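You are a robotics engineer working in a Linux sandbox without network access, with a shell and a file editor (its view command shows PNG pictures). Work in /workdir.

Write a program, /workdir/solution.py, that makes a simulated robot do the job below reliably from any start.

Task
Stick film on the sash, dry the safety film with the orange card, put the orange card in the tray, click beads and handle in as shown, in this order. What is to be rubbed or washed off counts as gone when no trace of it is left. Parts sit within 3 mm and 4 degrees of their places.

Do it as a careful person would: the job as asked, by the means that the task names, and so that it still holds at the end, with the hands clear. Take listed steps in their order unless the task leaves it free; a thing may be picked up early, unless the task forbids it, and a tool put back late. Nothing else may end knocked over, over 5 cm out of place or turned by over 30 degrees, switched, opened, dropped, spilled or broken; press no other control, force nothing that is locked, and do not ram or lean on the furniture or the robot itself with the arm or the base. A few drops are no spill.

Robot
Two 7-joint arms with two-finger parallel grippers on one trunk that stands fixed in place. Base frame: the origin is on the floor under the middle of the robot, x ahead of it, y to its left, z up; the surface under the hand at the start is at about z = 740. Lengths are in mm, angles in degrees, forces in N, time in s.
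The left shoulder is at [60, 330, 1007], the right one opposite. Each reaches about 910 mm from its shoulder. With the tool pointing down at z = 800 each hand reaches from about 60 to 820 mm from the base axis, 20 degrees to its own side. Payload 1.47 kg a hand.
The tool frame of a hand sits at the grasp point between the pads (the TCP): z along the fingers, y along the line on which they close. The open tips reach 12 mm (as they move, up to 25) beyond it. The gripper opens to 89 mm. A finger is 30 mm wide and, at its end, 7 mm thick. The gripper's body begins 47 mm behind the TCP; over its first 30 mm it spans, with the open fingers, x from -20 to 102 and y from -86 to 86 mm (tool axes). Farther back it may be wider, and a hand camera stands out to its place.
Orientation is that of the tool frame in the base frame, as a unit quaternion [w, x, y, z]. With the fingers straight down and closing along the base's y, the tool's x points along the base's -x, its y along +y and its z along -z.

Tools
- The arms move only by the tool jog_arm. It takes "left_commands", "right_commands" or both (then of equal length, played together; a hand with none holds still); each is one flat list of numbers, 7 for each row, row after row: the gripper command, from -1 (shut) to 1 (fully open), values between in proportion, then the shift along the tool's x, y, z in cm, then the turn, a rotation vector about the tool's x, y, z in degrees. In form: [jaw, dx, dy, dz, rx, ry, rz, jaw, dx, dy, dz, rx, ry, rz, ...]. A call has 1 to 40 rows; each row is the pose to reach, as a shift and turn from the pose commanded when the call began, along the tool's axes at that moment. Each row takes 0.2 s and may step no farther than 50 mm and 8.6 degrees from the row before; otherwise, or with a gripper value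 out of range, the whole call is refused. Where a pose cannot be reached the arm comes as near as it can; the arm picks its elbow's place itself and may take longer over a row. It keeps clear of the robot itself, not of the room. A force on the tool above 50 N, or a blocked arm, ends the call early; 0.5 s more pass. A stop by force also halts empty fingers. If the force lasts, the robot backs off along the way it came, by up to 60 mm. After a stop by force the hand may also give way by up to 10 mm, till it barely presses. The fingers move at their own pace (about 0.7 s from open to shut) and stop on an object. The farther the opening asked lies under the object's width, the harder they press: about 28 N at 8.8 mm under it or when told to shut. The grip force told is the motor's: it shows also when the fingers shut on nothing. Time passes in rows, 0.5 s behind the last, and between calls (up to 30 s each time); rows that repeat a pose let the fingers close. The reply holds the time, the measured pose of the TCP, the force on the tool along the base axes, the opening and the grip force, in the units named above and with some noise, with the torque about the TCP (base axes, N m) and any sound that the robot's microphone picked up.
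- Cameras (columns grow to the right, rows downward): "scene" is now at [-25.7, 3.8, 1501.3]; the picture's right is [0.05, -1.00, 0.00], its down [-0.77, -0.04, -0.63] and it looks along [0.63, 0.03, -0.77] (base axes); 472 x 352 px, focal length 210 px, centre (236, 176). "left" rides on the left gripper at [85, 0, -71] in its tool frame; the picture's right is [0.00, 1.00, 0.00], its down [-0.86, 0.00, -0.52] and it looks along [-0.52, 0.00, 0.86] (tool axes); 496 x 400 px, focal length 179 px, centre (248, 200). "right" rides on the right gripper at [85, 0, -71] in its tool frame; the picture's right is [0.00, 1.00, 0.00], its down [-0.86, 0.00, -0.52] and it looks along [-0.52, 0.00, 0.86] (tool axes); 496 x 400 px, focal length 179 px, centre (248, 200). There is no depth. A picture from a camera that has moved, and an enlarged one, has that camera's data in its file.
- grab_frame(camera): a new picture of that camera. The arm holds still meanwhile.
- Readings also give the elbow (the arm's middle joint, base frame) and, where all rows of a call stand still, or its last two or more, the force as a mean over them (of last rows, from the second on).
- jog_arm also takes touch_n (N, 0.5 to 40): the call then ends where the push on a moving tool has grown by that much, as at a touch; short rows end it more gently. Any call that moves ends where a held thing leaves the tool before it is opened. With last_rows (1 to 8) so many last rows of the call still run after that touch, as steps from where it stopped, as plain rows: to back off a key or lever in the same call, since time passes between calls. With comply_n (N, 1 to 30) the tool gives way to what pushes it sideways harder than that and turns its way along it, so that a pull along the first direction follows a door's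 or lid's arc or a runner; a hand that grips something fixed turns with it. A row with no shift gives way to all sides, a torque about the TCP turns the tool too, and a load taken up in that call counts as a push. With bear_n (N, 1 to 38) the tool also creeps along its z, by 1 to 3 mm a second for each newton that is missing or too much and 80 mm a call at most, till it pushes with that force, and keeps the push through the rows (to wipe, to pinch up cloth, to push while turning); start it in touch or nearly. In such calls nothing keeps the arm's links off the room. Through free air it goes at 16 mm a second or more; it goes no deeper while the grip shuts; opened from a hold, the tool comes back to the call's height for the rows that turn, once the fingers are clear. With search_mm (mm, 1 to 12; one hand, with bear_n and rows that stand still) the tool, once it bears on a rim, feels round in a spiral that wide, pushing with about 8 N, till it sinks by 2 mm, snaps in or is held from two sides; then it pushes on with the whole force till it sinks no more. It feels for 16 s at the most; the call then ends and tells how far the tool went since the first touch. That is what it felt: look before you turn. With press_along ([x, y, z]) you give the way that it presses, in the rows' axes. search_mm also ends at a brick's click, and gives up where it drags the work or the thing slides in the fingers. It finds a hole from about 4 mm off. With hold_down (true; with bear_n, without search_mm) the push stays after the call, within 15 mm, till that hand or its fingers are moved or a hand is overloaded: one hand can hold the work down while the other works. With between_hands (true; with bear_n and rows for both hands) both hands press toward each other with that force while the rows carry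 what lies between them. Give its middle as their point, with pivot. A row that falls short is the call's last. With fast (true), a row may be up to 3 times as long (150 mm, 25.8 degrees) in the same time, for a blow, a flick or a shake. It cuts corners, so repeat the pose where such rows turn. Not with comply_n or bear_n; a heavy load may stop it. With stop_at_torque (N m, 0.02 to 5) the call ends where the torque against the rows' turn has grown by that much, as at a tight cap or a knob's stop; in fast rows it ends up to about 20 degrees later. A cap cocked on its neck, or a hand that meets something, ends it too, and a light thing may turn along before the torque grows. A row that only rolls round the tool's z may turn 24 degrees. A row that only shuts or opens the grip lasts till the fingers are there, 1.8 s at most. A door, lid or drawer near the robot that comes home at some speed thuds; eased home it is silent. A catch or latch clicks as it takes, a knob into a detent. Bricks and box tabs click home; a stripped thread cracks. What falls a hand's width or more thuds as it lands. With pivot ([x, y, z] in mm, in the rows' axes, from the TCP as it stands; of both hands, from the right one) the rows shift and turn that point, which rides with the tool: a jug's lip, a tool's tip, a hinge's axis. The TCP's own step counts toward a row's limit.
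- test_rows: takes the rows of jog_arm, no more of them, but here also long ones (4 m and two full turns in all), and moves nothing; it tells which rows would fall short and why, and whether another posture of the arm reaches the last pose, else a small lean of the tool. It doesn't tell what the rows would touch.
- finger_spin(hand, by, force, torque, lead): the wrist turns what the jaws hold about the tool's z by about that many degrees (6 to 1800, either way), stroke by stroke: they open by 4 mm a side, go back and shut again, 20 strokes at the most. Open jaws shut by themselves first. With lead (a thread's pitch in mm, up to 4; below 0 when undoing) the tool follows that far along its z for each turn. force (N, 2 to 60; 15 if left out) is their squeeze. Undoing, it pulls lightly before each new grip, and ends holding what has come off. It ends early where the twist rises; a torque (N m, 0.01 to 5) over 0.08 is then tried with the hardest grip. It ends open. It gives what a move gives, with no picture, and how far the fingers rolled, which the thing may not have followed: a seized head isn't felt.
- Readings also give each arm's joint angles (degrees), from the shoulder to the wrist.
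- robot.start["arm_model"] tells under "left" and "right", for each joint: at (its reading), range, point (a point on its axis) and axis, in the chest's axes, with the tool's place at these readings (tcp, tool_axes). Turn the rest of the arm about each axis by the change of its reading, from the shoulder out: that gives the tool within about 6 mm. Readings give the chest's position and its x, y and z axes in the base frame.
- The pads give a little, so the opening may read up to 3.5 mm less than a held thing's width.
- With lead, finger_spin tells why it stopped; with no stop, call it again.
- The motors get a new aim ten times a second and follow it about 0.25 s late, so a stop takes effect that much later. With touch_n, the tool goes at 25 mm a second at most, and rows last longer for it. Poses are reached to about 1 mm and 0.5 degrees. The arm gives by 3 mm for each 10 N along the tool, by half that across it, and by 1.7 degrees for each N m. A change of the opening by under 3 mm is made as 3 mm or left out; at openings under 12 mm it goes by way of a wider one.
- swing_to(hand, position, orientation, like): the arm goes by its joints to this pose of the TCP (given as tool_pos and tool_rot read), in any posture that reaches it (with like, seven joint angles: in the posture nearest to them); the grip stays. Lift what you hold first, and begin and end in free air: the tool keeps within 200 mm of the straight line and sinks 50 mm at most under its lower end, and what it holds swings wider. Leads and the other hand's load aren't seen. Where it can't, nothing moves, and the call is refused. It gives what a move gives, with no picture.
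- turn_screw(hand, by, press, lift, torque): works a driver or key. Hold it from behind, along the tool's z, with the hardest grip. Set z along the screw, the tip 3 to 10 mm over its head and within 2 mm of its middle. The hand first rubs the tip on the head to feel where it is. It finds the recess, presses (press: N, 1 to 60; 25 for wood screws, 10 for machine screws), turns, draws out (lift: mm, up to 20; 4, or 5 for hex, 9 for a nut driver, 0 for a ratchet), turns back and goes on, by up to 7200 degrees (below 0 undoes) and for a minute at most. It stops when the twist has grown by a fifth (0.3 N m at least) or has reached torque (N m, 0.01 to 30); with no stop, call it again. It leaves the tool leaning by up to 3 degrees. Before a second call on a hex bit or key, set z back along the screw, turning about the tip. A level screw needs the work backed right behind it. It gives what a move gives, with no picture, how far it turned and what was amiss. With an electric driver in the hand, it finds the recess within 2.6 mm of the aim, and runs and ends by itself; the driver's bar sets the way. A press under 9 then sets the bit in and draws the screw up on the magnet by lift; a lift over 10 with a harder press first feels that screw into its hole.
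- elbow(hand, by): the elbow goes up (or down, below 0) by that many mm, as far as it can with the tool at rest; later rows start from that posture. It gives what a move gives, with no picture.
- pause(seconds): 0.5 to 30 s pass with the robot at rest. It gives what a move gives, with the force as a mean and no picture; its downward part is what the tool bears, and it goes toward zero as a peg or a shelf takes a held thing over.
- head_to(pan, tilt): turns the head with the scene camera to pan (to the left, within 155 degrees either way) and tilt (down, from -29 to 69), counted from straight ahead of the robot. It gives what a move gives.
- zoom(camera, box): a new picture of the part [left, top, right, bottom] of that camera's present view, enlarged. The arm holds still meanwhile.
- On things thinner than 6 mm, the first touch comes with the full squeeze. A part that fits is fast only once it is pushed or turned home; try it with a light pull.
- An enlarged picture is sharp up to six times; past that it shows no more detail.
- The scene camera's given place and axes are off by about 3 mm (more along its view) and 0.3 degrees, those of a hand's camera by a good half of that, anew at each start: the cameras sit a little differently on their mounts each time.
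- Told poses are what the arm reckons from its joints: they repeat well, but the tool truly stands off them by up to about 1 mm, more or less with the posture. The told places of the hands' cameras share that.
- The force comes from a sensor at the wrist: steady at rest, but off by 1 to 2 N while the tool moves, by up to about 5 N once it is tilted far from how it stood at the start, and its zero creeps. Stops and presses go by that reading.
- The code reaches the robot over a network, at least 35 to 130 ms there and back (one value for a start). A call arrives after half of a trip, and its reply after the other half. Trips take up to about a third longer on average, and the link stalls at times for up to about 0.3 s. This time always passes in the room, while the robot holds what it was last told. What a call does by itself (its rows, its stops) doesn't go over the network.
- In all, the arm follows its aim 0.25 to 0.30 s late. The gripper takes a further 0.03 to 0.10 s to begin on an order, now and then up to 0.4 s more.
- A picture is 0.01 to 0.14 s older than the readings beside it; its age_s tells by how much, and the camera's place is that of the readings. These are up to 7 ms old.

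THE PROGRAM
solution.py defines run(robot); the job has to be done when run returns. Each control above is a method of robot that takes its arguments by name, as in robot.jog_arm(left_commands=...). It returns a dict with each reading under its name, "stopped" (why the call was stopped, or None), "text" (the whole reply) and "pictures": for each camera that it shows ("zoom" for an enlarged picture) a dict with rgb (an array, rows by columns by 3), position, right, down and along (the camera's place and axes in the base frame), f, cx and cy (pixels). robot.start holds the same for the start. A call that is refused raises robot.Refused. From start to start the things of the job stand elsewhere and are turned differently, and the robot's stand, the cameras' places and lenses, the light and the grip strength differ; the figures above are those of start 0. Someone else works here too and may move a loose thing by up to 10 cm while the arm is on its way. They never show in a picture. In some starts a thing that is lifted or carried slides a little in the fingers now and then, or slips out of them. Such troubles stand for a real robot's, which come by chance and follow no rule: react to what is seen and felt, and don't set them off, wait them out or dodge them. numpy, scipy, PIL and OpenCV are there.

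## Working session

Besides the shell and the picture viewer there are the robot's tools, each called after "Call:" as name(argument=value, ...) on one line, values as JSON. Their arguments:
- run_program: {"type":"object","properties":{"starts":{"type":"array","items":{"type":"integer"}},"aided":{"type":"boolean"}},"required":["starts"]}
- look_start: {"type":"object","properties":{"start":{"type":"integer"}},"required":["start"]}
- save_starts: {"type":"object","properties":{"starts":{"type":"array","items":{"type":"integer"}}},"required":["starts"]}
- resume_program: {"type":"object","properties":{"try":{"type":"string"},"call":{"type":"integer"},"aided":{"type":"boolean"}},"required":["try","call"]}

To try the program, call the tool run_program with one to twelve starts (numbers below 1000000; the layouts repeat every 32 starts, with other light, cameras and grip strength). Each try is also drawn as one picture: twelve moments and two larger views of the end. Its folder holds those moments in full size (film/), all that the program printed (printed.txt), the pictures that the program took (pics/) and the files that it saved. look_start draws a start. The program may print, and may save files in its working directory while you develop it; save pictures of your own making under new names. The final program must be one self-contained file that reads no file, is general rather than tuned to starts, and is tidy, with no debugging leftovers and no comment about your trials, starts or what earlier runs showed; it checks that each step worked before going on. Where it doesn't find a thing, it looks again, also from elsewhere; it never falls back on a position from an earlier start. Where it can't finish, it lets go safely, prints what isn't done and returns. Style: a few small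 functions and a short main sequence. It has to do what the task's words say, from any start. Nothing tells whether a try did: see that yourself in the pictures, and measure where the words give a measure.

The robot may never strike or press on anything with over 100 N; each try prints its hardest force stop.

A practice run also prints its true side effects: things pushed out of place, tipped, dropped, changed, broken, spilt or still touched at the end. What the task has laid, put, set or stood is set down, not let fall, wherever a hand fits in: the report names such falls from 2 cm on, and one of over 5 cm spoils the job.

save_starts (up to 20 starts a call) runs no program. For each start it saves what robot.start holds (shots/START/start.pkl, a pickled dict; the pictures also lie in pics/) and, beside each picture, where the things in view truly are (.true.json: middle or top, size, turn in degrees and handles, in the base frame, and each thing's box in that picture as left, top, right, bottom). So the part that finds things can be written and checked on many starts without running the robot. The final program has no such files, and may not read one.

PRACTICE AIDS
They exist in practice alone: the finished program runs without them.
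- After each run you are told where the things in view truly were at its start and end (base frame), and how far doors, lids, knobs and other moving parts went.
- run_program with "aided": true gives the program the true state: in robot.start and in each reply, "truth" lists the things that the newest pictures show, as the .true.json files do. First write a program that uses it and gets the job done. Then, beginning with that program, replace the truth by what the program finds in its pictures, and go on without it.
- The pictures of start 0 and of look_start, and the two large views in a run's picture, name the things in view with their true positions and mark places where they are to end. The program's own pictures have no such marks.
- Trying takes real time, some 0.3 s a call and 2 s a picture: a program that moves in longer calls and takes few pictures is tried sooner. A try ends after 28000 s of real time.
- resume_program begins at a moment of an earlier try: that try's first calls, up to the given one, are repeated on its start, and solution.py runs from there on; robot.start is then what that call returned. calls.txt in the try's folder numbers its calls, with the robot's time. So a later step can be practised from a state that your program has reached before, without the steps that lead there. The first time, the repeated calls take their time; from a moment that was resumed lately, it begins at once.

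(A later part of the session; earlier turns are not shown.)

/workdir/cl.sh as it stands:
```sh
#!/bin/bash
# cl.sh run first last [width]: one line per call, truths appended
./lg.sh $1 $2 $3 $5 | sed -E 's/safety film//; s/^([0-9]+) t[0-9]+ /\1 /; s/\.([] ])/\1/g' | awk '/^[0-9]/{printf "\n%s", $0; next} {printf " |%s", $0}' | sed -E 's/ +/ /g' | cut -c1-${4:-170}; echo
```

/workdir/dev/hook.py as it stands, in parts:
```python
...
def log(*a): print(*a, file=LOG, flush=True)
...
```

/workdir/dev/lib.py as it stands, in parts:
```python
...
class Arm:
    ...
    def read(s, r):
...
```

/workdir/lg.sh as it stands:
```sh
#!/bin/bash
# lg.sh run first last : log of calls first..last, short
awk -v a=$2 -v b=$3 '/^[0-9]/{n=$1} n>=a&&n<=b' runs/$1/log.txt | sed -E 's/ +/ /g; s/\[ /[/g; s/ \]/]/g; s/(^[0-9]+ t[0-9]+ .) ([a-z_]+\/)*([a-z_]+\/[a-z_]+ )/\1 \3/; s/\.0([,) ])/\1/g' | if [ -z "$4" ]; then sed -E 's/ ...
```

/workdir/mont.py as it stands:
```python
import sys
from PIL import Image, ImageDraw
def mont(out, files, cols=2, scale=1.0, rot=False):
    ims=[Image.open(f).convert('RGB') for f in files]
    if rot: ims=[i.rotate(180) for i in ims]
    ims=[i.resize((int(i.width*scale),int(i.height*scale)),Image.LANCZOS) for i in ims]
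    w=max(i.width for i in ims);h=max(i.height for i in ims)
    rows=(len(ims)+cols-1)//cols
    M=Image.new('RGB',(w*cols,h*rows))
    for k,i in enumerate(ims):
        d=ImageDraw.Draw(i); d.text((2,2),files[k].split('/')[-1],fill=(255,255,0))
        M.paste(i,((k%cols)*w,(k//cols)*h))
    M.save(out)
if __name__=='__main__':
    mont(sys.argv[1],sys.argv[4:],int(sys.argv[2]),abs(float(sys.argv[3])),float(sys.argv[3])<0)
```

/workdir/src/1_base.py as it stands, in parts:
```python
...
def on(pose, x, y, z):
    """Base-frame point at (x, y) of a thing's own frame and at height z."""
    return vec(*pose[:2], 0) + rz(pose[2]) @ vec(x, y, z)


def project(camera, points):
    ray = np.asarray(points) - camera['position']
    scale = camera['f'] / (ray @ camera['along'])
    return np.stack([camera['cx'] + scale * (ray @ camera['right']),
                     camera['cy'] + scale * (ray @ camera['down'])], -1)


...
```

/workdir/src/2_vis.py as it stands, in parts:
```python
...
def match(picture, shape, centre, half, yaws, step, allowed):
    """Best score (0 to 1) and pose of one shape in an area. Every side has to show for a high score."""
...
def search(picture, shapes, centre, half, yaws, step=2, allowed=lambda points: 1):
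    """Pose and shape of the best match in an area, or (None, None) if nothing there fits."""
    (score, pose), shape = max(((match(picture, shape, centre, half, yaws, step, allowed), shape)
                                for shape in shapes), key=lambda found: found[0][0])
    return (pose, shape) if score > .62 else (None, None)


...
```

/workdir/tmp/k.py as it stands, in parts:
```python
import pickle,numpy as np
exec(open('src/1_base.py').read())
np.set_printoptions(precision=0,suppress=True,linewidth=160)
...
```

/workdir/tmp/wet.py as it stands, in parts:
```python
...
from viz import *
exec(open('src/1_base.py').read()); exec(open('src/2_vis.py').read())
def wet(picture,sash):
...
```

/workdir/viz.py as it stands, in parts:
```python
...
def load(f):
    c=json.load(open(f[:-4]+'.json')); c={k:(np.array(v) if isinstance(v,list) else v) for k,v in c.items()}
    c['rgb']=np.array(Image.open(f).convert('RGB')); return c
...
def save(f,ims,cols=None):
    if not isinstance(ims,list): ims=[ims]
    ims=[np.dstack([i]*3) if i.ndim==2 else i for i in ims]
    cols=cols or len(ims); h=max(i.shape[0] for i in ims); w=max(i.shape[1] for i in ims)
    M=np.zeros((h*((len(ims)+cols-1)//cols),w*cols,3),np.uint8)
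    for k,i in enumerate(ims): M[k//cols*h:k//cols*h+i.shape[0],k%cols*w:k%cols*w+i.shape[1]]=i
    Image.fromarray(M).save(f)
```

Call:
run_program(starts=[32,36,38,39,40,42,43,44,45,46,47,34], aided=true)

```text
start 32: the program ran to its end; ended at 147 s after 90 calls; force stops 0; side effects: none; picture: runs/044_start32/film.png
truly, at the start (base frame, mm): safety film middle [644.0, 210.0, 790.0], turned -90.0 degrees; orange card middle [463.0, 135.0, 785.0], turned -90.0 degrees; tray top [512.0, 312.0, 744.0], turned -102.0 degrees; long bead middle [779.0, -457.0, 745.0], turned -91.0 degrees; short bead middle [423.0, -88.0, 745.0], turned -173.0 degrees; long bead middle [735.0, -357.0, 745.0], turned -88.0 degrees; short bead middle [438.0, -338.0, 745.0], turned 168.0 degrees; sash handle middle [617.0, -383.0, 749.0], turned 42.0 degrees; drip tray middle [512.0, 312.0, 751.0], turned -102.0 degrees; small sash middle [590.0, -100.0, 773.0], turned -90.0 degrees
truly, at the end (base frame, mm): safety film middle [587.0, -99.0, 773.0], turned -88.0 degrees; orange card middle [463.0, 135.0, 785.0], turned -90.0 degrees; tray top [512.0, 312.0, 744.0], turned -102.0 degrees; long bead middle [779.0, -457.0, 745.0], turned -91.0 degrees; short bead middle [423.0, -88.0, 745.0], turned -173.0 degrees; long bead middle [735.0, -357.0, 745.0], turned -88.0 degrees; short bead middle [438.0, -338.0, 745.0], turned 168.0 degrees; sash handle middle [617.0, -383.0, 749.0], turned 42.0 degrees; drip tray middle [512.0, 312.0, 751.0], turned -102.0 degrees
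At 114 s: a corner of the film rests on the frame.
At 137 s: a corner of the film rests on the frame.
Not done: sticking the film, drying the film, putting the card in the tray, the far long bead, the near long bead, the left short bead, the right short bead, the handle

start 36: the program ran to its end; ended at 568 s after 396 calls; force stops 0; side effects: none; picture: runs/044_start36/film.png
truly, at the start (base frame, mm): safety film middle [644.0, 260.0, 790.0], turned -90.0 degrees; orange card middle [463.0, 185.0, 785.0], turned -90.0 degrees; tray top [508.0, 372.0, 744.0], turned -115.0 degrees; long bead middle [442.0, -283.0, 745.0], turned 100.0 degrees; short bead middle [421.0, -56.0, 745.0], turned 6.0 degrees; long bead middle [756.0, -291.0, 745.0], turned 71.0 degrees; short bead middle [577.0, -354.0, 745.0], turned 85.0 degrees; sash handle middle [598.0, -428.0, 749.0], turned -153.0 degrees; small sash middle [590.0, -50.0, 773.0], turned -90.0 degrees; drip tray middle [508.0, 372.0, 751.0], turned -115.0 degrees
truly, at the end (base frame, mm): 
At 215 s: the bead is not between the fingers.
At 300 s: the bead did not click in.
At 430 s: the bead is not to be seen.
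At 458 s: the bead is not to be seen.
At 484 s: the bead is not to be seen.
At 511 s: the bead is not to be seen.
At 535 s: the bead is not to be seen.
At 561 s: the bead is not to be seen.
Not done: the near long bead, the left short bead, the right short bead, the handle

start 38: the program ran to its end; ended at 680 s after 433 calls; force stops 0; side effects: none; picture: runs/044_start38/film.png
truly, at the start (base frame, mm): safety film middle [644.0, 310.0, 790.0], turned -90.0 degrees; orange card middle [463.0, 235.0, 785.0], turned -90.0 degrees; tray top [524.0, 433.0, 744.0], turned -84.0 degrees; long bead middle [557.0, -244.0, 745.0], turned 159.0 degrees; short bead middle [626.0, -430.0, 745.0], turned 71.0 degrees; long bead middle [698.0, -353.0, 745.0], turned -170.0 degrees; short bead middle [759.0, -135.0, 745.0], turned 174.0 degrees; sash handle middle [437.0, 2.0, 749.0], turned -76.0 degrees; small sash middle [590.0, 0.0, 773.0], turned -90.0 degrees; drip tray middle [524.0, 433.0, 751.0], turned -84.0 degrees
truly, at the end (base frame, mm): safety film middle [589.0, 1.0, 769.0], turned -90.0 degrees; orange card middle [525.0, 410.0, 747.0], turned -174.0 degrees; tray top [524.0, 433.0, 744.0], turned -84.0 degrees; long bead middle [509.0, -258.0, 750.0], turned 112.0 degrees; short bead middle [626.0, -430.0, 745.0], turned 71.0 degrees; long bead middle [698.0, -353.0, 745.0], turned -170.0 degrees; short bead middle [759.0, -135.0, 745.0], turned 174.0 degrees; sash handle middle [437.0, 2.0, 749.0], turned -76.0 degrees; drip tray middle [524.0, 433.0, 751.0], turned -84.0 degrees
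At 229 s: stopped (right hand): the held thing left the tool; the commanded pose is now the measured one.
At 310 s: the bead did not click in.
At 396 s: the bead did not click in.
At 482 s: the bead did not click in.
At 568 s: the bead did not click in.
At 654 s: the bead did not click in.
Not done: the far long bead, the near long bead, the left short bead, the right short bead, the handle

start 39: the program ran to its end; ended at 523 s after 340 calls; force stops 0; side effects: none; picture: runs/044_start39/film.png
truly, at the start (base frame, mm): safety film middle [594.0, 210.0, 790.0], turned -90.0 degrees; orange card middle [413.0, 135.0, 785.0], turned -90.0 degrees; tray top [410.0, 277.0, 744.0], turned -96.0 degrees; long bead middle [643.0, -398.0, 745.0], turned 114.0 degrees; short bead middle [472.0, -369.0, 745.0], turned 89.0 degrees; long bead middle [486.0, -530.0, 745.0], turned 65.0 degrees; short bead middle [588.0, -273.0, 745.0], turned -93.0 degrees; sash handle middle [787.0, -368.0, 749.0], turned 175.0 degrees; drip tray middle [410.0, 277.0, 751.0], turned -96.0 degrees; small sash middle [540.0, -100.0, 773.0], turned -90.0 degrees
truly, at the end (base frame, mm): 
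At 280 s: the bead did not click in.
At 386 s: the bead did not click in.
At 436 s: the bead is not to be seen.
At 460 s: the bead is not to be seen.
At 487 s: the bead is not to be seen.
At 517 s: the bead is not to be seen.
Not done: the far long bead, the near long bead, the left short bead, the right short bead, the handle

start 40: the program ran to its end; ended at 720 s after 481 calls; force stops 0; side effects: none; picture: runs/044_start40/film.png
truly, at the start (base frame, mm): safety film middle [694.0, 210.0, 790.0], turned -90.0 degrees; orange card middle [513.0, 135.0, 785.0], turned -90.0 degrees; tray top [546.0, 328.0, 744.0], turned -84.0 degrees; long bead middle [562.0, -286.0, 745.0], turned 0.0 degrees; short bead middle [687.0, -490.0, 745.0], turned 42.0 degrees; long bead middle [818.0, -237.0, 745.0], turned -82.0 degrees; short bead middle [509.0, -393.0, 745.0], turned -65.0 degrees; sash handle middle [864.0, -429.0, 749.0], turned 79.0 degrees
truly, at the end (base frame, mm): safety film middle [639.0, -99.0, 767.0], turned -89.0 degrees; orange card middle [546.0, 303.0, 747.0], turned -174.0 degrees; tray top [546.0, 327.0, 744.0], turned -84.0 degrees; long bead middle [704.0, -100.0, 777.0], turned -90.0 degrees; short bead middle [640.0, -194.0, 777.0], turned 90.0 degrees; long bead middle [576.0, -100.0, 777.0], turned -90.0 degrees; short bead middle [640.0, -6.0, 777.0], turned 90.0 degrees; sash handle middle [552.0, -98.0, 794.0], turned -91.0 degrees; drip tray middle [546.0, 327.0, 751.0], turned -84.0 degrees
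At 428 s: stopped (right hand): the held thing left the tool; the commanded pose is now the measured one.
At 595 s: the fingers met nothing.
Done.

start 42: the program ran to its end; ended at 492 s after 340 calls; force stops 0; side effects: none; picture: runs/044_start42/film.png
truly, at the start (base frame, mm): safety film middle [644.0, 160.0, 790.0], turned -90.0 degrees; orange card middle [463.0, 85.0, 785.0], turned -90.0 degrees; tray top [461.0, 249.0, 744.0], turned -81.0 degrees; long bead middle [508.0, -594.0, 745.0], turned -180.0 degrees; short bead middle [706.0, -483.0, 745.0], turned -129.0 degrees; long bead middle [490.0, -348.0, 745.0], turned 176.0 degrees; short bead middle [437.0, -444.0, 745.0], turned 58.0 degrees; sash handle middle [525.0, -453.0, 749.0], turned 84.0 degrees; drip tray middle [461.0, 249.0, 751.0], turned -81.0 degrees; small sash middle [590.0, -150.0, 773.0], turned -90.0 degrees
truly, at the end (base frame, mm): safety film middle [591.0, -150.0, 767.0], turned -90.0 degrees; orange card middle [464.0, 225.0, 747.0], turned -171.0 degrees; tray top [461.0, 248.0, 744.0], turned -81.0 degrees; long bead middle [510.0, -593.0, 750.0], turned 180.0 degrees; short bead middle [706.0, -483.0, 745.0], turned -129.0 degrees; long bead middle [493.0, -347.0, 750.0], turned 176.0 degrees; short bead middle [437.0, -444.0, 745.0], turned 58.0 degrees; sash handle middle [525.0, -453.0, 749.0], turned 84.0 degrees; drip tray middle [461.0, 248.0, 751.0], turned -81.0 degrees
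At 273 s: the bead did not click in.
At 368 s: the bead did not click in.
At 413 s: the bead is not to be seen.
At 435 s: the bead is no longer where it was seen.
At 460 s: the bead is no longer where it was seen.
At 485 s: the bead is no longer where it was seen.
Not done: the far long bead, the near long bead, the left short bead, the right short bead, the handle

start 43: the program ran to its end; ended at 511 s after 340 calls; force stops 0; side effects: none; picture: runs/044_start43/film.png
truly, at the start (base frame, mm): safety film middle [594.0, 210.0, 790.0], turned -90.0 degrees; orange card middle [413.0, 135.0, 785.0], turned -90.0 degrees; tray top [453.0, 336.0, 744.0], turned -99.0 degrees; long bead middle [531.0, -474.0, 745.0], turned 113.0 degrees; short bead middle [481.0, -305.0, 745.0], turned 79.0 degrees; long bead middle [625.0, -447.0, 745.0], turned 91.0 degrees; short bead middle [709.0, -316.0, 745.0], turned 2.0 degrees; sash handle middle [410.0, -413.0, 749.0], turned 10.0 degrees; small sash middle [540.0, -100.0, 773.0], turned -90.0 degrees; drip tray middle [453.0, 336.0, 751.0], turned -99.0 degrees
truly, at the end (base frame, mm): 
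At 280 s: the bead did not click in.
At 379 s: the bead did not click in.
At 424 s: the bead is not to be seen.
At 451 s: the bead is not to be seen.
At 481 s: the bead is not to be seen.
At 504 s: the bead is not to be seen.
Not done: the far long bead, the near long bead, the left short bead, the right short bead, the handle

start 44: the program ran to its end; ended at 537 s after 365 calls; force stops 0; side effects: none; picture: runs/044_start44/film.png
truly, at the start (base frame, mm): safety film middle [644.0, 260.0, 790.0], turned -90.0 degrees; orange card middle [463.0, 185.0, 785.0], turned -90.0 degrees; tray top [481.0, 383.0, 744.0], turned -68.0 degrees; long bead middle [562.0, -332.0, 745.0], turned -170.0 degrees; short bead middle [531.0, -257.0, 745.0], turned 103.0 degrees; long bead middle [793.0, -402.0, 745.0], turned -11.0 degrees; short bead middle [444.0, -158.0, 745.0], turned 180.0 degrees; sash handle middle [624.0, -424.0, 749.0], turned -171.0 degrees; drip tray middle [481.0, 383.0, 751.0], turned -68.0 degrees; small sash middle [590.0, -50.0, 773.0], turned -90.0 degrees
truly, at the end (base frame, mm): safety film middle [588.0, -50.0, 767.0], turned -90.0 degrees; orange card middle [489.0, 361.0, 747.0], turned -158.0 degrees; tray top [481.0, 383.0, 744.0], turned -68.0 degrees; long bead middle [654.0, -50.0, 777.0], turned 90.0 degrees; short bead middle [531.0, -257.0, 745.0], turned 103.0 degrees; long bead middle [791.0, -404.0, 750.0], turned -11.0 degrees; short bead middle [444.0, -158.0, 745.0], turned 180.0 degrees; sash handle middle [624.0, -424.0, 749.0], turned -171.0 degrees; drip tray middle [481.0, 383.0, 751.0], turned -68.0 degrees
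At 372 s: the bead did not click in.
At 421 s: the bead is not to be seen.
At 446 s: the bead is not to be seen.
At 478 s: the bead is not to be seen.
At 504 s: the bead is not to be seen.
At 532 s: the bead is not to be seen.
Not done: the near long bead, the left short bead, the right short bead, the handle

start 45: the program ran to its end; ended at 484 s after 335 calls; force stops 0; side effects: none; picture: runs/044_start45/film.png
truly, at the start (base frame, mm): safety film middle [694.0, 160.0, 790.0], turned -90.0 degrees; orange card middle [513.0, 85.0, 785.0], turned -90.0 degrees; tray top [557.0, 251.0, 744.0], turned -72.0 degrees; long bead middle [723.0, -474.0, 750.0], turned -93.0 degrees; short bead middle [579.0, -467.0, 745.0], turned 177.0 degrees; long bead middle [821.0, -228.0, 745.0], turned 75.0 degrees; short bead middle [491.0, -496.0, 745.0], turned 106.0 degrees; sash handle middle [647.0, -413.0, 749.0], turned -119.0 degrees; drip tray middle [557.0, 251.0, 751.0], turned -72.0 degrees
truly, at the end (base frame, mm): safety film middle [641.0, -150.0, 767.0], turned -89.0 degrees; orange card middle [562.0, 228.0, 747.0], turned -162.0 degrees; tray top [557.0, 251.0, 744.0], turned -72.0 degrees; long bead middle [705.0, -150.0, 777.0], turned 90.0 degrees; short bead middle [579.0, -467.0, 745.0], turned 177.0 degrees; long bead middle [821.0, -228.0, 745.0], turned 75.0 degrees; short bead middle [491.0, -496.0, 745.0], turned 106.0 degrees; sash handle middle [647.0, -413.0, 749.0], turned -119.0 degrees; drip tray middle [557.0, 251.0, 751.0], turned -72.0 degrees
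At 282 s: the bead did not click in.
At 326 s: stopped in row 1 (right hand): the held thing left the tool; the commanded pose is now the measured one.
At 408 s: the bead is no longer where it was seen.
At 422 s: the bead is no longer where it was seen.
At 437 s: the bead is no longer where it was seen.
At 450 s: the bead is no longer where it was seen.
At 463 s: the bead is no longer where it was seen.
At 478 s: the bead is no longer where it was seen.
Not done: the near long bead, the left short bead, the right short bead, the handle

start 46: the program ran to its end; ended at 544 s after 351 calls; force stops 0; side effects: none; picture: runs/044_start46/film.png
truly, at the start (base frame, mm): safety film middle [644.0, 210.0, 790.0], turned -90.0 degrees; orange card middle [463.0, 135.0, 785.0], turned -90.0 degrees; tray top [512.0, 303.0, 744.0], turned -71.0 degrees; long bead middle [523.0, -483.0, 745.0], turned 153.0 degrees; short bead middle [721.0, -379.0, 745.0], turned 139.0 degrees; long bead middle [810.0, -322.0, 745.0], turned -85.0 degrees; short bead middle [441.0, -155.0, 745.0], turned -4.0 degrees; sash handle middle [512.0, -385.0, 749.0], turned -180.0 degrees; drip tray middle [512.0, 303.0, 751.0], turned -71.0 degrees
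truly, at the end (base frame, mm): safety film middle [590.0, -98.0, 767.0], turned -90.0 degrees; orange card middle [519.0, 281.0, 747.0], turned -161.0 degrees; tray top [512.0, 303.0, 744.0], turned -71.0 degrees; long bead middle [639.0, -75.0, 786.0], turned 12.0 degrees; short bead middle [702.0, -379.0, 745.0], turned 153.0 degrees; long bead middle [752.0, -373.0, 750.0], turned -88.0 degrees; short bead middle [441.0, -155.0, 745.0], turned -4.0 degrees; sash handle middle [512.0, -385.0, 749.0], turned -180.0 degrees; drip tray middle [512.0, 303.0, 751.0], turned -71.0 degrees
At 272 s: stopped in row 3 (right hand): the held thing left the tool; the commanded pose is now the measured one.
At 401 s: the bead landed on the frame.
At 452 s: the bead is not to be seen.
At 483 s: the bead is not to be seen.
At 511 s: the bead is not to be seen.
At 538 s: the bead is not to be seen.
Not done: the far long bead, the near long bead, the left short bead, the right short bead, the handle

start 47: the program ran to its end; ended at 664 s after 458 calls; force stops 0; side effects: none; picture: runs/044_start47/film.png
truly, at the start (base frame, mm): safety film middle [694.0, 160.0, 790.0], turned -90.0 degrees; orange card middle [513.0, 85.0, 785.0], turned -90.0 degrees; tray top [552.0, 271.0, 744.0], turned -64.0 degrees; long bead middle [533.0, -589.0, 745.0], turned -143.0 degrees; short bead middle [481.0, -401.0, 745.0], turned 155.0 degrees; long bead middle [641.0, -377.0, 745.0], turned 154.0 degrees; short bead middle [768.0, -577.0, 745.0], turned -152.0 degrees; sash handle middle [654.0, -474.0, 749.0], turned -160.0 degrees; drip tray middle [552.0, 271.0, 751.0], turned -64.0 degrees
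truly, at the end (base frame, mm): safety film middle [639.0, -150.0, 767.0], turned -90.0 degrees; orange card middle [564.0, 250.0, 747.0], turned -154.0 degrees; tray top [553.0, 270.0, 744.0], turned -64.0 degrees; long bead middle [704.0, -150.0, 777.0], turned 90.0 degrees; short bead middle [640.0, -56.0, 777.0], turned 90.0 degrees; long bead middle [576.0, -150.0, 777.0], turned 90.0 degrees; short bead middle [654.0, -240.0, 788.0], turned -93.0 degrees; sash handle middle [654.0, -474.0, 749.0], turned -160.0 degrees; drip tray middle [553.0, 270.0, 751.0], turned -64.0 degrees
At 518 s: stopped in row 3 (right hand): the held thing left the tool; the commanded pose is now the measured one.
At 546 s: the bead is not to be seen.
At 573 s: the bead is no longer where it was seen.
At 605 s: the bead is no longer where it was seen.
At 634 s: the bead is not to be seen.
At 658 s: the bead is not to be seen.
Not done: the right short bead, the handle

start 34: the program ran to its end; ended at 553 s after 345 calls; force stops 0; side effects: none; picture: runs/044_start34/film.png
truly, at the start (base frame, mm): safety film middle [644.0, 310.0, 790.0], turned -90.0 degrees; orange card middle [463.0, 235.0, 785.0], turned -90.0 degrees; tray top [512.0, 432.0, 744.0], turned -101.0 degrees; long bead middle [666.0, -368.0, 745.0], turned -114.0 degrees; short bead middle [452.0, -220.0, 745.0], turned 71.0 degrees; long bead middle [767.0, -136.0, 745.0], turned -106.0 degrees; short bead middle [428.0, -57.0, 745.0], turned -170.0 degrees; sash handle middle [483.0, -342.0, 749.0], turned -128.0 degrees
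truly, at the end (base frame, mm): safety film middle [589.0, 1.0, 767.0], turned -90.0 degrees; orange card middle [506.0, 409.0, 747.0], turned 169.0 degrees; tray top [512.0, 432.0, 744.0], turned -101.0 degrees; long bead middle [666.0, -367.0, 750.0], turned -115.0 degrees; short bead middle [452.0, -220.0, 745.0], turned 71.0 degrees; long bead middle [766.0, -135.0, 750.0], turned -106.0 degrees; short bead middle [428.0, -57.0, 745.0], turned -170.0 degrees; sash handle middle [483.0, -342.0, 749.0], turned -128.0 degrees; drip tray middle [512.0, 432.0, 751.0], turned -101.0 degrees
At 290 s: the bead did not click in.
At 404 s: the bead did not click in.
At 457 s: the bead is not to be seen.
At 486 s: the bead is not to be seen.
At 515 s: the bead is not to be seen.
At 546 s: the bead is not to be seen.
Not done: the far long bead, the near long bead, the left short bead, the right short bead, the handle
```

```bash
cd /workdir && for s in 36 39 42 40 47; do echo "$s: $(grep DARKEST runs/044_start$s/log.txt | awk '{printf "%s ", $2}')"; done; python3 - <<'E'
import re,glob,os
fs=[]
for d in ('runs/044_start39','runs/044_start42','runs/044_start40'):
    zs=sorted(glob.glob(d+'/pics/*_zoom.png')); k=-1; n=0
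    for l in open(d+'/log.txt'):
        if re.match(r'(\d+) t\d+ (.) (\S*picture) ',l):
            k+=1
            if 'darkest' in l and n<2: fs.append(zs[k]); n+=1
os.system('python3 mont.py tmp/m.png 6 0.55 '+' '.join(fs))
E
```

```text
36: 3.75 3.74 3.85 3.8 
39: 3.57 3.66 3.68 3.51 
42: 3.64 3.71 3.74 3.81 
40: 4.06 4.15 3.98 4.2 3.84 4.28 4.09 4.25 
47: 4.14 3.98 4.22 4.03 4.03 4.19 4.21 3.98 
```

View /workdir/tmp/m.png

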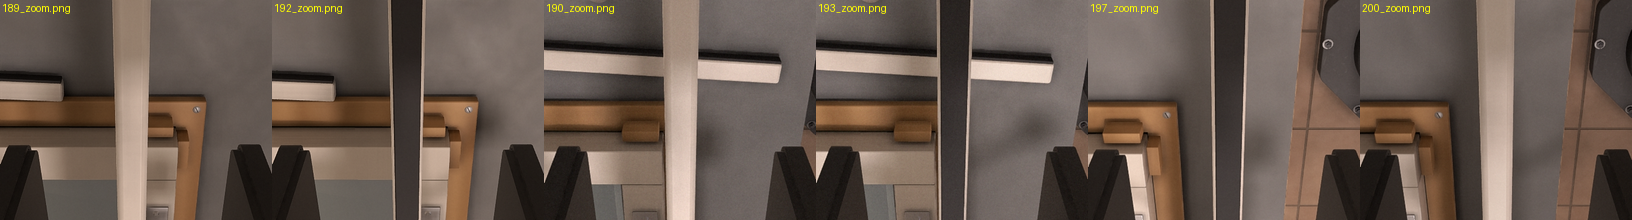

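```bash
cd /workdir && for s in 38 40 45 46 47; do n=$(grep -E "^[0-9]+ .*left the tool" runs/044_start$s/log.txt | head -1 | cut -d' ' -f1); echo "== $s"; ./cl.sh 044_start$s $((n-3)) $((n+1)) 250 | sed 's/stopped.*measured one/SLIP/'; done
```

```text
== 38

145 r pick/grip [557.4 -242.5 766] F [0 0 0] gap 19.9 | T long bead (558, -243, 746) 159 90 (740, 751) rel [1 0 20]
146 r rise/go [556.4 -242.7 796] F [0 0 -1] gap 19.9 | T long bead (557, -243, 776) 159 90 (770, 781) rel [1 0 20]
147 r rise/go [557.5 -243.1 909.8] F [0 0 -1] gap 19.9 | T long bead (558, -243, 889) 159 90 (884, 895) rel [0 -0 21]
148 r turn_upright/swing [494.8 -262.7 943.9] F [0 0 1] gap 0 thud SLIP | T long bead (501, -261, 745) 111 90 (740, 751) rel [2 -5 199] | FAILED stopped (right 
149 r free_hands/grip [494.8 -262.4 943] F [0 0 0] gap 8 

== 40

283 r pick/grip [508 -392.9 765.6] F [0 0 0] gap 20 | T short bead (509, -392, 746) -64 90 (740, 751) rel [1 -1 20]
284 r rise/go [508 -392.5 795.4] F [0 0 0] gap 20 | T short bead (509, -392, 775) -61 90 (770, 781) rel [1 -0 20]
285 r rise/go [507.4 -392.7 909.7] F [0 0 0] gap 20 | T short bead (508, -392, 890) -44 90 (884, 895) rel [1 -1 20]
286 r turn_upright/swing [473.9 -370.6 947.6] F [0 0 0] gap 0 thud SLIP | T short bead (474, -371, 746) 9 90 (741, 752) rel [1 -2 202] | FAILED stopped (right h
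287 r free_hands/grip [474 -370.7 947.6] F [0 0 0] gap 8 | T short bead (474, -371, 745) -174 90 (740, 751) rel [1 -2 203]

== 45

205 r pick/go [725.9 -475.9 798.3] F [0 0 0] gap 19.8 
206 r pick/feel {'t': 3} [726.1 -475.5 773.1] F [0 0 0] gap 19.8 
207 r pick/grip [726 -475.5 772.9] F [0 0 0] gap 11.2 | T long bead (726, -474, 750) -93 0 (740, 760) rel [1 -0 23]
208 r rise/go [726.5 -475.6 804.2] F [0 0 0] gap 0 SLIP | T long bead (727, -474, 750) -93 0 (740, 760) rel [1 0 54] | FAILED stopped in row 1 (right h
209 r free_hands/grip [726.2 -475.5 804.3] F [0 0 0] gap 8 

== 46

167 l turn_upright/go [469.3 -201.4 930.2] F [-1 0 0] gap 43.9 | T long bead (470, -370, 929) 90 179 (918, 940) rel [-1 1 169]
168 l park/swing [299.3 450 1049.8] F [0 0 0] gap 43.9 
169 r seat_bead/swing [621.5 -99.6 906.7] F [0 0 0] gap 9.2 | T long bead (621, -97, 874) 90 174 (853, 895) rel [1 1 33]
170 r seat_bead/go [648.4 -85.2 836.7] F [0 0 0] gap 0 SLIP | T long bead (641, -78, 787) 21 6 (767, 806) rel [-2 7 50] | FAILED stopped in row 3 (righ
171 r free_hands/grip [648.5 -84.3 836.4] F [0 0 0] gap 7.9 | T long bead (639, -76, 786) 12 6 (767, 806) rel [-3 9 51]

== 47

331 l turn_upright/go [469.3 -293 930.3] F [1 0 -1] gap 44.1 
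332 l park/swing [300 449.7 1050.1] F [1 -1 0] gap 44.1 
333 r seat_bead/swing [620.9 -243.7 915.1] F [0 0 1] gap 10.1 | T short bead (626, -245, 884) -90 10 (864, 905) rel [-1 1 32]
334 r seat_bead/go [649.2 -238.7 844.3] F [0 0 1] gap 0 SLIP | T short bead (654, -240, 788) -93 12 (767, 810) rel [-5 2 56] | FAILED stopped in row 3 
335 r free_hands/grip [649.2 -238.6 844.4] F [0 0 1] gap 8 
```

```bash
cd /workdir && ./cl.sh 044_start32 38 90 200 | sed -E 's/\| (refine|match)[^|]*//g' | grep -v "go \[.*gap [0-9.]* $" 
```

```text
38 l unroll_film/go [531.6 -44.4 850.3] F [-1 0 0] gap 0.3 | T (583, -110, 809) -101 41 (766, 851) rel [-66 -12 65]
39 l unroll_film/go [531.6 -33 818.7] F [-1 -1 0] gap 0.3 | T (592, -100, 793) -91 21 (766, 820) rel [-67 15 64]
40 l unroll_film/go [531.4 -31.5 812.3] F [-1 -3 0] gap 0.3 | T (591, -99, 790) -90 13 (766, 813) rel [-67 21 61]
41 l unroll_film/feel {'t': 2} [530.9 -30.6 809.2] F [-2 -2 0] gap 0.3 TOUCH | T (590, -99, 788) -89 10 (766, 810) rel [-68 22 59]
42 r look_from/swing [542.7 -118.2 928.8] F [0 0 0] gap 89 | T (590, -99, 788) -89 11 (766, 810) rel [18 -20 147]
43 r look_from/go [542.4 -119.7 929.7] F [0 0 0] gap 89 | T (590, -99, 788) -89 9 (766, 810) rel [17 -20 149]
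44 r film_offset/picture [542.4 -119.7 929.7] F [0 0 0] gap 89 | FILM_OFFSET [-0.56 1.56 0.96]
45 l lay_film/align_film [531.3 -30.3 809.2] F [-2 -3 0] gap 0.3 | T (590, -98, 788) -89 8 (766, 810) rel [-67 22 59]
46 r film_offset/picture [542.4 -119.5 929.9] F [0 0 0] gap 89 | FILM_OFFSET [-0.39 1.43 0.85]
47 l lay_film/align_film [532.1 -30 808.3] F [-3 -2 0] gap 0.3 | T (590, -98, 788) -89 8 (766, 809) rel [-67 22 58]
48 r film_offset/picture [542.4 -119.5 929.9] F [0 0 0] gap 89 | FILM_OFFSET [-0.29 1.47 0.61]
50 r touch/grip [542.1 -119.9 930.1] F [0 0 0] gap 0 
52 r touch/feel {'t': 3} [636.4 -172.1 791.8] F [0 0 1] gap 0 TOUCH
53 r press_corner/press {'b': 7} [636.1 -172.2 791.7] F [-3 -1 7] gap 0 
56 r touch/grip [636.3 -172.1 824.9] F [0 0 0] gap 0 
58 r touch/feel {'t': 3} [635 -25.4 798.8] F [0 0 0] gap 0 TOUCH | T (590, -99, 787) -90 10 (766, 808) rel [-45 73 12]
59 r press_corner/press {'b': 7} [635 -25.3 792.2] F [1 0 3] gap 0 | T (591, -99, 787) -89 14 (766, 808) rel [-44 74 5]
60 l lay_film/grip [531.6 -30.3 807.6] F [-1 0 0] gap 12.2 | T (590, -99, 785) -89 12 (766, 803) rel [-68 21 60]
61 l lay_film/go [493 -29.3 840.7] F [-1 0 0] gap 12.2 | T (574, -98, 782) -87 16 (766, 797) rel [-67 8 101]
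64 l park/swing [299.6 450.4 1049.5] F [0 0 0] gap 12.2 | T (576, -99, 780) -86 12 (766, 794) rel [275 548 273]
65 r touch/go [635 -25.6 823.8] F [0 0 0] gap 0 | T (587, -99, 773) -88 0 (766, 780) rel [-48 73 51]
66 r touch/grip [634.9 -25.5 824.8] F [0 0 0] gap 0 
68 r touch/feel {'t': 3} [546 -25.8 800.8] F [0 0 1] gap 0 TOUCH
69 r press_corner/press {'b': 7} [546.4 -25.4 800.4] F [-1 0 8] gap 0 
70 r press_corner/press {'b': 22} [550.4 -24.4 798.8] F [-5 1 21] gap 0 | FAILED a corner of the film rests on the frame
71 r free_hands/grip [550.4 -24.1 799.9] F [0 2 2] gap 7.7 
75 r park/swing [299.7 -450.6 1049.6] F [0 0 0] gap 8 
76 l free_hands/grip [299.9 450.1 1049.5] F [0 0 0] gap 19.8 
77 l park/swing [299.9 450.1 1049.5] F [0 0 0] gap 19.8 
79 r touch/grip [300.2 -450.4 1049.8] F [0 0 0] gap 0 
81 r touch/feel {'t': 3} [545.6 -25.6 800.7] F [1 0 1] gap 0 TOUCH
82 r press_corner/press {'b': 7} [545.4 -25.5 800.7] F [0 -1 6] gap 0 
83 r press_corner/press {'b': 22} [548.6 -24.6 799.3] F [-6 -1 22] gap 0 | FAILED a corner of the film rests on the frame
84 r free_hands/grip [548.3 -24.5 800.6] F [0 1 2] gap 7.7 
88 r park/swing [299.5 -450.1 1049.6] F [0 0 0] gap 8 
89 l free_hands/grip [299.9 450.1 1049.4] F [-1 0 0] gap 28.2 
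90 l park/swing [299.9 450.1 1049.4] F [-1 0 0] gap 28.2 
```

```bash
cd /workdir && ./cl.sh 044_start47 324 334 170; ./cl.sh 044_start46 160 169 170; ./cl.sh 044_start45 196 209 220 | sed 's/stopped.*measured one/SLIP/'
```

```text
324 r darkest/picture [470.5 -420.4 992.3] F [0 0 1] gap 50 | DARKEST 3.98
325 l roll/go [469.7 -363.3 930.2] F [1 0 -1] gap 19.9 | T short bead (469, -420, 930) -68 90 (924, 936) rel [0 -0 57]
326 l roll/go [470.6 -363.2 929.3] F [1 0 -1] gap 19.9 | T short bead (472, -420, 929) -176 0 (919, 939) rel [1 -1 57]
327 r turn_upright/go [470.1 -420.1 958.5] F [0 0 1] gap 50 
328 r turn_upright/go [469.8 -420.2 957.3] F [0 0 0] gap 50 
329 r turn_upright/grip [469.6 -419.7 957.1] F [-1 0 1] gap 11.2 | T short bead (470, -420, 929) -179 0 (919, 939) rel [0 -0 28]
330 l turn_upright/grip [470.4 -363.3 929.4] F [1 0 -1] gap 44.1 | T short bead (470, -420, 929) 180 0 (919, 939) rel [-0 -1 57]
331 l turn_upright/go [469.3 -293 930.3] F [1 0 -1] gap 44.1 
332 l park/swing [300 449.7 1050.1] F [1 -1 0] gap 44.1 
333 r seat_bead/swing [620.9 -243.7 915.1] F [0 0 1] gap 10.1 | T short bead (626, -245, 884) -90 10 (864, 905) rel [-1 1 32]
334 r seat_bead/go [649.2 -238.7 844.3] F [0 0 1] gap 0 stopped in row 3 (right hand): the held thing left the tool; the commanded pose is now the measured one | T short 


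160 l roll/go [469.8 -271.9 930.1] F [-1 0 0] gap 19.9 | T long bead (470, -371, 921) 90 90 (908, 935) rel [9 -0 99]
161 l roll/go [470.3 -271.6 929.4] F [-1 0 0] gap 19.9 | T long bead (461, -371, 929) 85 180 (919, 940) rel [9 -0 99]
162 r darkest/picture [470.5 -369.7 993.6] F [0 0 0] gap 49.9 | DARKEST 3.52
163 r turn_upright/go [470 -370.6 957.7] F [0 0 0] gap 49.9 
164 r turn_upright/go [470 -370.1 958.1] F [0 0 0] gap 49.9 
165 r turn_upright/grip [469.2 -369.9 957.7] F [-3 0 0] gap 11.2 | T long bead (469, -370, 928) 89 179 (917, 939) rel [0 0 30]
166 l turn_upright/grip [470 -271.7 929.3] F [-1 0 0] gap 43.9 | T long bead (470, -370, 929) 89 179 (918, 940) rel [-0 0 98]
167 l turn_upright/go [469.3 -201.4 930.2] F [-1 0 0] gap 43.9 | T long bead (470, -370, 929) 90 179 (918, 940) rel [-1 1 169]
168 l park/swing [299.3 450 1049.8] F [0 0 0] gap 43.9 
169 r seat_bead/swing [621.5 -99.6 906.7] F [0 0 0] gap 9.2 | T long bead (621, -97, 874) 90 174 (853, 895) rel [1 1 33]


196 l park/swing [300.2 450.4 1050.1] F [0 0 0] gap 51.8 
197 r look_from/swing [533.3 -451 1072.7] F [0 0 0] gap 30.7 
198 r look_from/go [532.2 -451.3 1073] F [1 0 0] gap 30.7 
199 r look_down/picture [532.2 -451.3 1073] F [1 0 0] gap 30.7 | match 0.57 [728.9 -475.4 86] 750 | match 0.83 [726.9 -475.4 88] 759
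200 r hover/grip [532.1 -451.3 1072.8] F [1 0 0] gap 60.2 
201 r hover/swing [727.5 -475.1 902.7] F [0 0 0] gap 60.2 
202 r hover/go [726.5 -476.1 838.5] F [0 0 0] gap 60.2 
203 r hover/picture [726.5 -476.1 838.5] F [0 0 0] gap 60.2 | match 0.08 [724.9 -487.9 89] 750 | match 0.87 [726.4 -475.9 87] 759 | refine [725.99 -475.85 86.88] 1 1.0
204 r pick/grip [726.4 -476 838] F [0 0 0] gap 19.8 
205 r pick/go [725.9 -475.9 798.3] F [0 0 0] gap 19.8 
206 r pick/feel {'t': 3} [726.1 -475.5 773.1] F [0 0 0] gap 19.8 
207 r pick/grip [726 -475.5 772.9] F [0 0 0] gap 11.2 | T long bead (726, -474, 750) -93 0 (740, 760) rel [1 -0 23]
208 r rise/go [726.5 -475.6 804.2] F [0 0 0] gap 0 SLIP | T long bead (727, -474, 750) -93 0 (740, 760) rel [1 0 54] | FA
209 r free_hands/grip [726.2 -475.5 804.3] F [0 0 0] gap 8 
```

```bash
cd /workdir && for s in 32 34 36 38 39 40 42 43 44 45 46 47; do echo "$s: $(grep FILM_OFFSET runs/044_start$s/log.txt | sed -E 's/ +FILM_OFFSET //; s/ +/ /g' | tr '\n' ' ') F=$(grep unroll_film/feel runs/044_start$s/log.txt | sed -E 's/.* ([0-9.]+) *\] F (\[[^]]*\]).*/\1 \2/') z=$(grep -E 'press_corner/press' runs/044_start$s/log.txt | sed -E 's/.* ([0-9.]+) *\] F \[.* (-?[0-9]+)\] gap.*/\1:\2/' | tr '\n' ' ') wet $(grep WET runs/044_start$s/log.txt| awk '{printf "%s ",$2}')"; done; grep "T safety" runs/044_start38/log.txt | tail -5 | cut -c1-90
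```

```text
32: [-0.56 1.56 0.96] [-0.39 1.43 0.85] [-0.29 1.47 0.61]  F=809.2 [-2 -2  0] z=791.7:7 792.2:3 800.4:8 798.8:21 800.7:6 799.3:22  wet 
34: [-1.86 1.22 0.03] [-0.28 0.2 -0.09] [ 0.99 1.31 -1.54]  F=802.5 [0 0 0] z=790.8:7 791.:8 790.9:8 790.9:10  wet 0.0 
36: [-0.03 1.79 -0.24] [-0.33 0.07 0.22] [-1.52 0.18 -0.08]  F=803.6 [0 0 1] z=791.1:7 791.8:4 791.:9 791.2:8  wet 0.0 
38: [-0.21 1.17 -0.1 ] [ 0.04 1.53 -0.26]  F=803.5 [0 0 0] z=790.3:8 794.5:6 792.2:23 790.2:8 790.4:9  wet 0.0 
39: [-1.45 0.55 0.16] [-0.97 0.95 0.28]  F=803.3 [ 0  1 -1] z=791.5:9 791.3:8 791.3:8 791.3:9  wet 0.0 
40: [-1.49 1.86 0.45] [-1.29 1.95 0.16] [-1.3 1.95 0.15] [1.37 2.05 0.02] [0.17 1.04 0.11] [-0.3 1.13 0.37]  F=803.8 [-1 -4 -1] z=791.3:8 791.4:7 791.1:8 791.3:10  wet 0.0 
42: [-2.48 0.31 -0.31] [ 0.29 -0.01 -0.18] [ 0.34 0.21 -0.11]  F=802.9 [ 0 -1  0] z=791.2:8 791.1:8 791.:9 791.2:8  wet 0.0 
43: [-1.56 -0.23 -0.32] [-1.52 0.15 -0.11]  F=803.6 [0 0 0] z=791.3:9 791.3:8 791.:8 791.7:8  wet 0.0 
44: [-0.56 2.48 -0.69] [-1.36 2.39 -0.07] [-1.53 2.29 0.2 ] [-1.39 2.13 0.23] [-1.11 2.06 0.11] [-1.13 0.55 0.06]  F=808.8 [ 0  0 -1] z=791.4:8 794.5:0 791.2:22 791.5:8 791.4:8  wet 0.0 
45: [0.47 1.58 0.99] [0.51 1.58 0.89] [0.51 1.63 0.8 ] [0.71 1.54 0.6 ] [0.91 1.48 0.27] [0.77 0.75 0.44]  F=806.1 [ 0 -2  0] z=792.:8 793.3:1 792.5:22 792.1:9 792.1:10  wet 0.0 
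46: [-0.61 1.27 -0.19] [0.61 1.75 0.07]  F=802.5 [-1  0  0] z=791.4:10 793.3:6 791.4:20 791.4:9 791.5:10  wet 0.0 
47: [0.18 1.7 0.23] [-0.34 0.04 -0.22] [-0.87 0.09 -0.15]  F=803. [-1  0  0] z=790.1:7 789.9:8 790.1:8 790.1:8  wet 0.0 
      T safety film (589.0, 2.0, 784.0) -90.0 6 (766.0, 801.0) rel [-45.  72.   5.]
      T safety film (589.0, 1.0, 782.0) -90.0 6 (766.0, 797.0) rel [-71.  23.  55.]
      T safety film (589.0, 1.0, 769.0) -90.0 6 (766.0, 771.0) rel [-70.  10. 115.]
      T safety film (589.0, 2.0, 769.0) -90.0 6 (766.0, 771.0) rel [-17.  71.  99.]
      T safety film (590.0, 1.0, 769.0) -90.0 6 (766.0, 771.0) rel [-1. 65. 38.]
```

```bash
cd /workdir && cat > pics.py <<'E'
# pics.py run regex first count -> file names of the zoom pictures whose log line matches
import re,glob,sys
d='runs/'+sys.argv[1]; zs=sorted(glob.glob(d+'/pics/*_zoom.png')); k=-1; fs=[]; L=open(d+'/log.txt').read().split('\n')
for i,l in enumerate(L):
    m=re.match(r'(\d+) t\d+ (.) (\S*picture) ',l)
    if m:
        k+=1
        if re.search(sys.argv[2],l) and int(m.group(1))>=int(sys.argv[3]): fs.append(zs[k])
print(*fs[:int(sys.argv[4])])
E
./cl.sh 044_start47 336 420 200 | grep -E "picture|FAILED" | sed -E 's/F \[[^]]*\] gap [0-9.]+//' | head -16;  python3 mont.py tmp/m.png 3 1.0 $(python3 pics.py 044_start47 look_down 336 6) 
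```

```text
343 r look_down/picture [534.5 -450.2 1073.2]  | match 0.28 [793.2 -318.3 112] 750 | match 0.41 [725.2 -306.3 178] 759
346 r look_down/picture [681.9 -418.9 1073.3]  | match 0.54 [937 -651.5 82] 750 | match 0.54 [897 -629.5 82] 759
349 r look_down/picture [442.4 -281.5 1073]  | match 0.24 [448.3 -246.7 172] 750 | match 0.29 [402.3 -166.7 86] 759
352 r look_down/picture [473.5 -591.5 1073.3]  | match 0.23 [405.9 -418.6 38] 750 | match 0.32 [637.9 -312.6 2] 759
355 r look_down/picture [673.6 -589.6 1072.5]  | match 0.61 [937.9 -631.6 82] 750 | match 0.58 [895.9 -623.6 82] 759
358 r look_down/picture [672.1 -230.7 1072.9]  | match 0.44 [910 -353.6 82] 750 | match 0.43 [808 -313.6 86] 759 | FAILED the bead is not to be seen
365 r look_down/picture [532.6 -450.1 1072.7]  | match 0.27 [793.2 -318.3 112] 750 | match 0.41 [629.2 -306.3 0] 759
368 r look_down/picture [682.5 -419.3 1072.7]  | match 0.57 [937 -651.5 82] 750 | match 0.53 [897 -629.5 82] 759
371 r look_down/picture [442.2 -281.5 1072.6]  | match 0.24 [404.3 -194.7 52] 750 | match 0.26 [402.3 -166.7 86] 759
374 r look_down/picture [474.6 -589.7 1072.9]  | match 0.24 [441.9 -316.6 26] 750 | match 0.32 [637.9 -312.6 2] 759
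377 r look_down/picture [673.6 -589.3 1072.9]  | match 0.64 [937.9 -631.6 82] 750 | match 0.60 [895.9 -623.6 82] 759
381 r hover/picture [870.6 -607.4 819.2]  | match 0.20 [941.9 -621.6 82] 750 | match 0.21 [949.4 -644.1 84] 759 | FAILED the bead is no longer where it was seen
392 r look_down/picture [532 -450.3 1074]  | match 0.29 [793.2 -318.3 112] 750 | match 0.40 [639.2 -306.3 178] 759
395 r look_down/picture [683.5 -419.9 1072.4]  | match 0.55 [857 -355.5 10] 750 | match 0.51 [897 -631.5 82] 759
398 r look_down/picture [442.3 -281.3 1072.5]  | match 0.27 [448.3 -242.7 174] 750 | match 0.32 [402.3 -164.7 86] 759
401 r look_down/picture [473.4 -590.7 1072]  | match 0.25 [415.9 -712.6 0] 750 | match 0.34 [637.9 -312.6 178] 759
```

View /workdir/tmp/m.png

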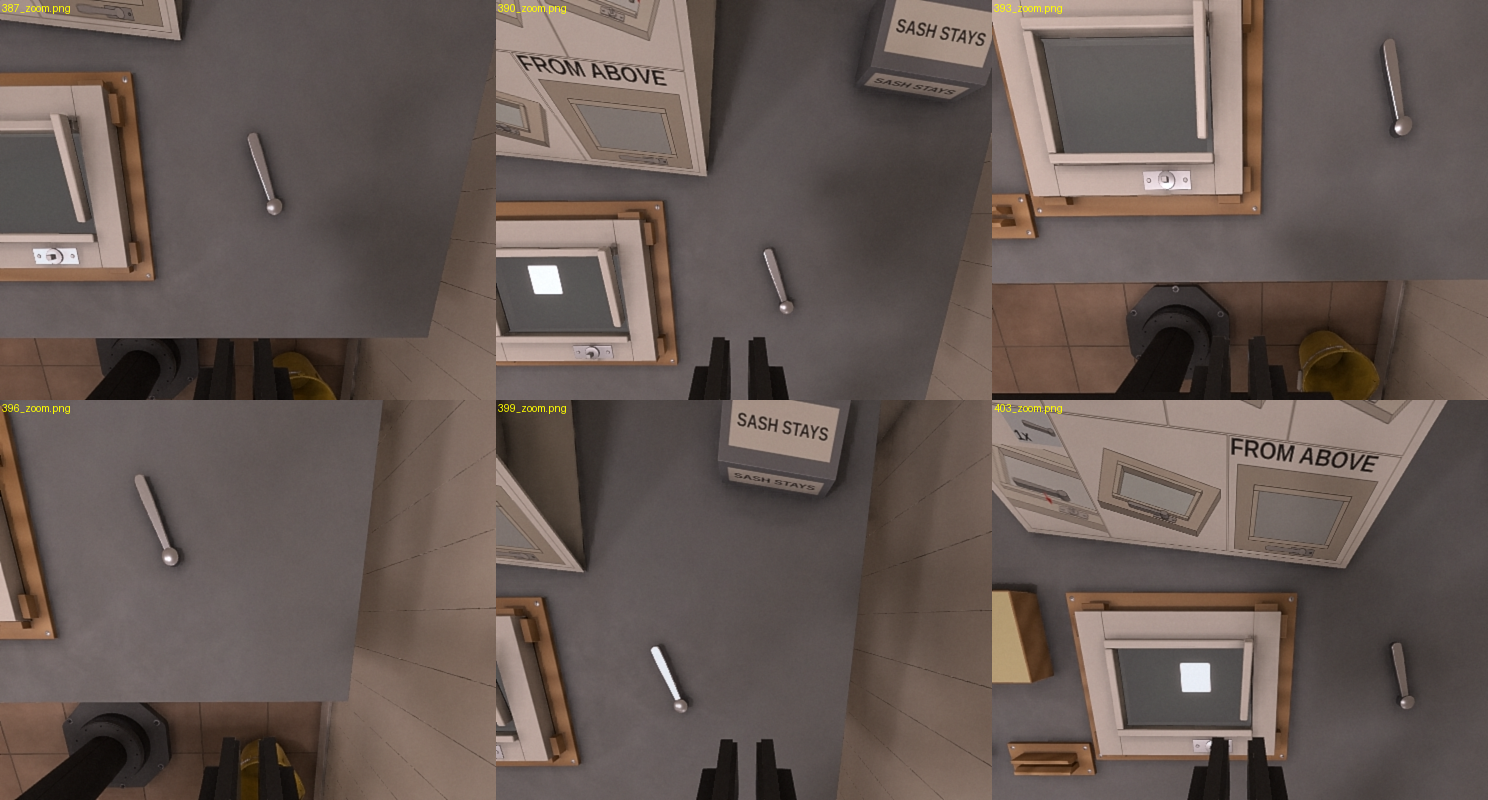

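```bash
cd /workdir && python3 - <<'E'
from viz import *
exec(open('src/1_base.py').read()); exec(open('src/2_vis.py').read())
ims=[]
for f,pose,z in (('runs/042_start3/pics/387_zoom.png',(436.3,-381.7,193),752),('runs/042_start3/pics/387_zoom.png',(436.3,-381.7,193),757)):
    pic=load(f); s=6
    P=np.array([[on(pose,x,y,z) for x in np.arange(-105,20,1/s)] for y in np.arange(20,-20,-1/s)])
    uv=(project(pic,P)-.5).astype(np.float32); im=cv2.remap(pic['rgb'],uv[...,0],uv[...,1],cv2.INTER_CUBIC)
    for x in range(-100,20,10): im[::4,(x+105)*s]=(0,255,255); cv2.putText(im,str(x),((x+105)*s,10),0,.35,(255,255,0))
    for y in range(-15,20,5): im[(20-y)*s,::4]=(0,255,255); cv2.putText(im,str(y),(0,(20-y)*s),0,.35,(255,255,0))
    ims.append(im)
print(pic['position'])
save('tmp/m.png',ims,2)
E
grep "T sash handle" runs/042_start3/log.txt | tail -2
```

```text
[ 519.3 -358.3  903.6]
      T sash handle (496.0, -393.0, 891.0) -44.0 0 (882.0, 900.0) rel [-42.  -1.  19.]
      T sash handle (478.0, -368.0, 749.0) -164.0 90 (736.0, 761.0) rel [ 22.  53. 162.]
```

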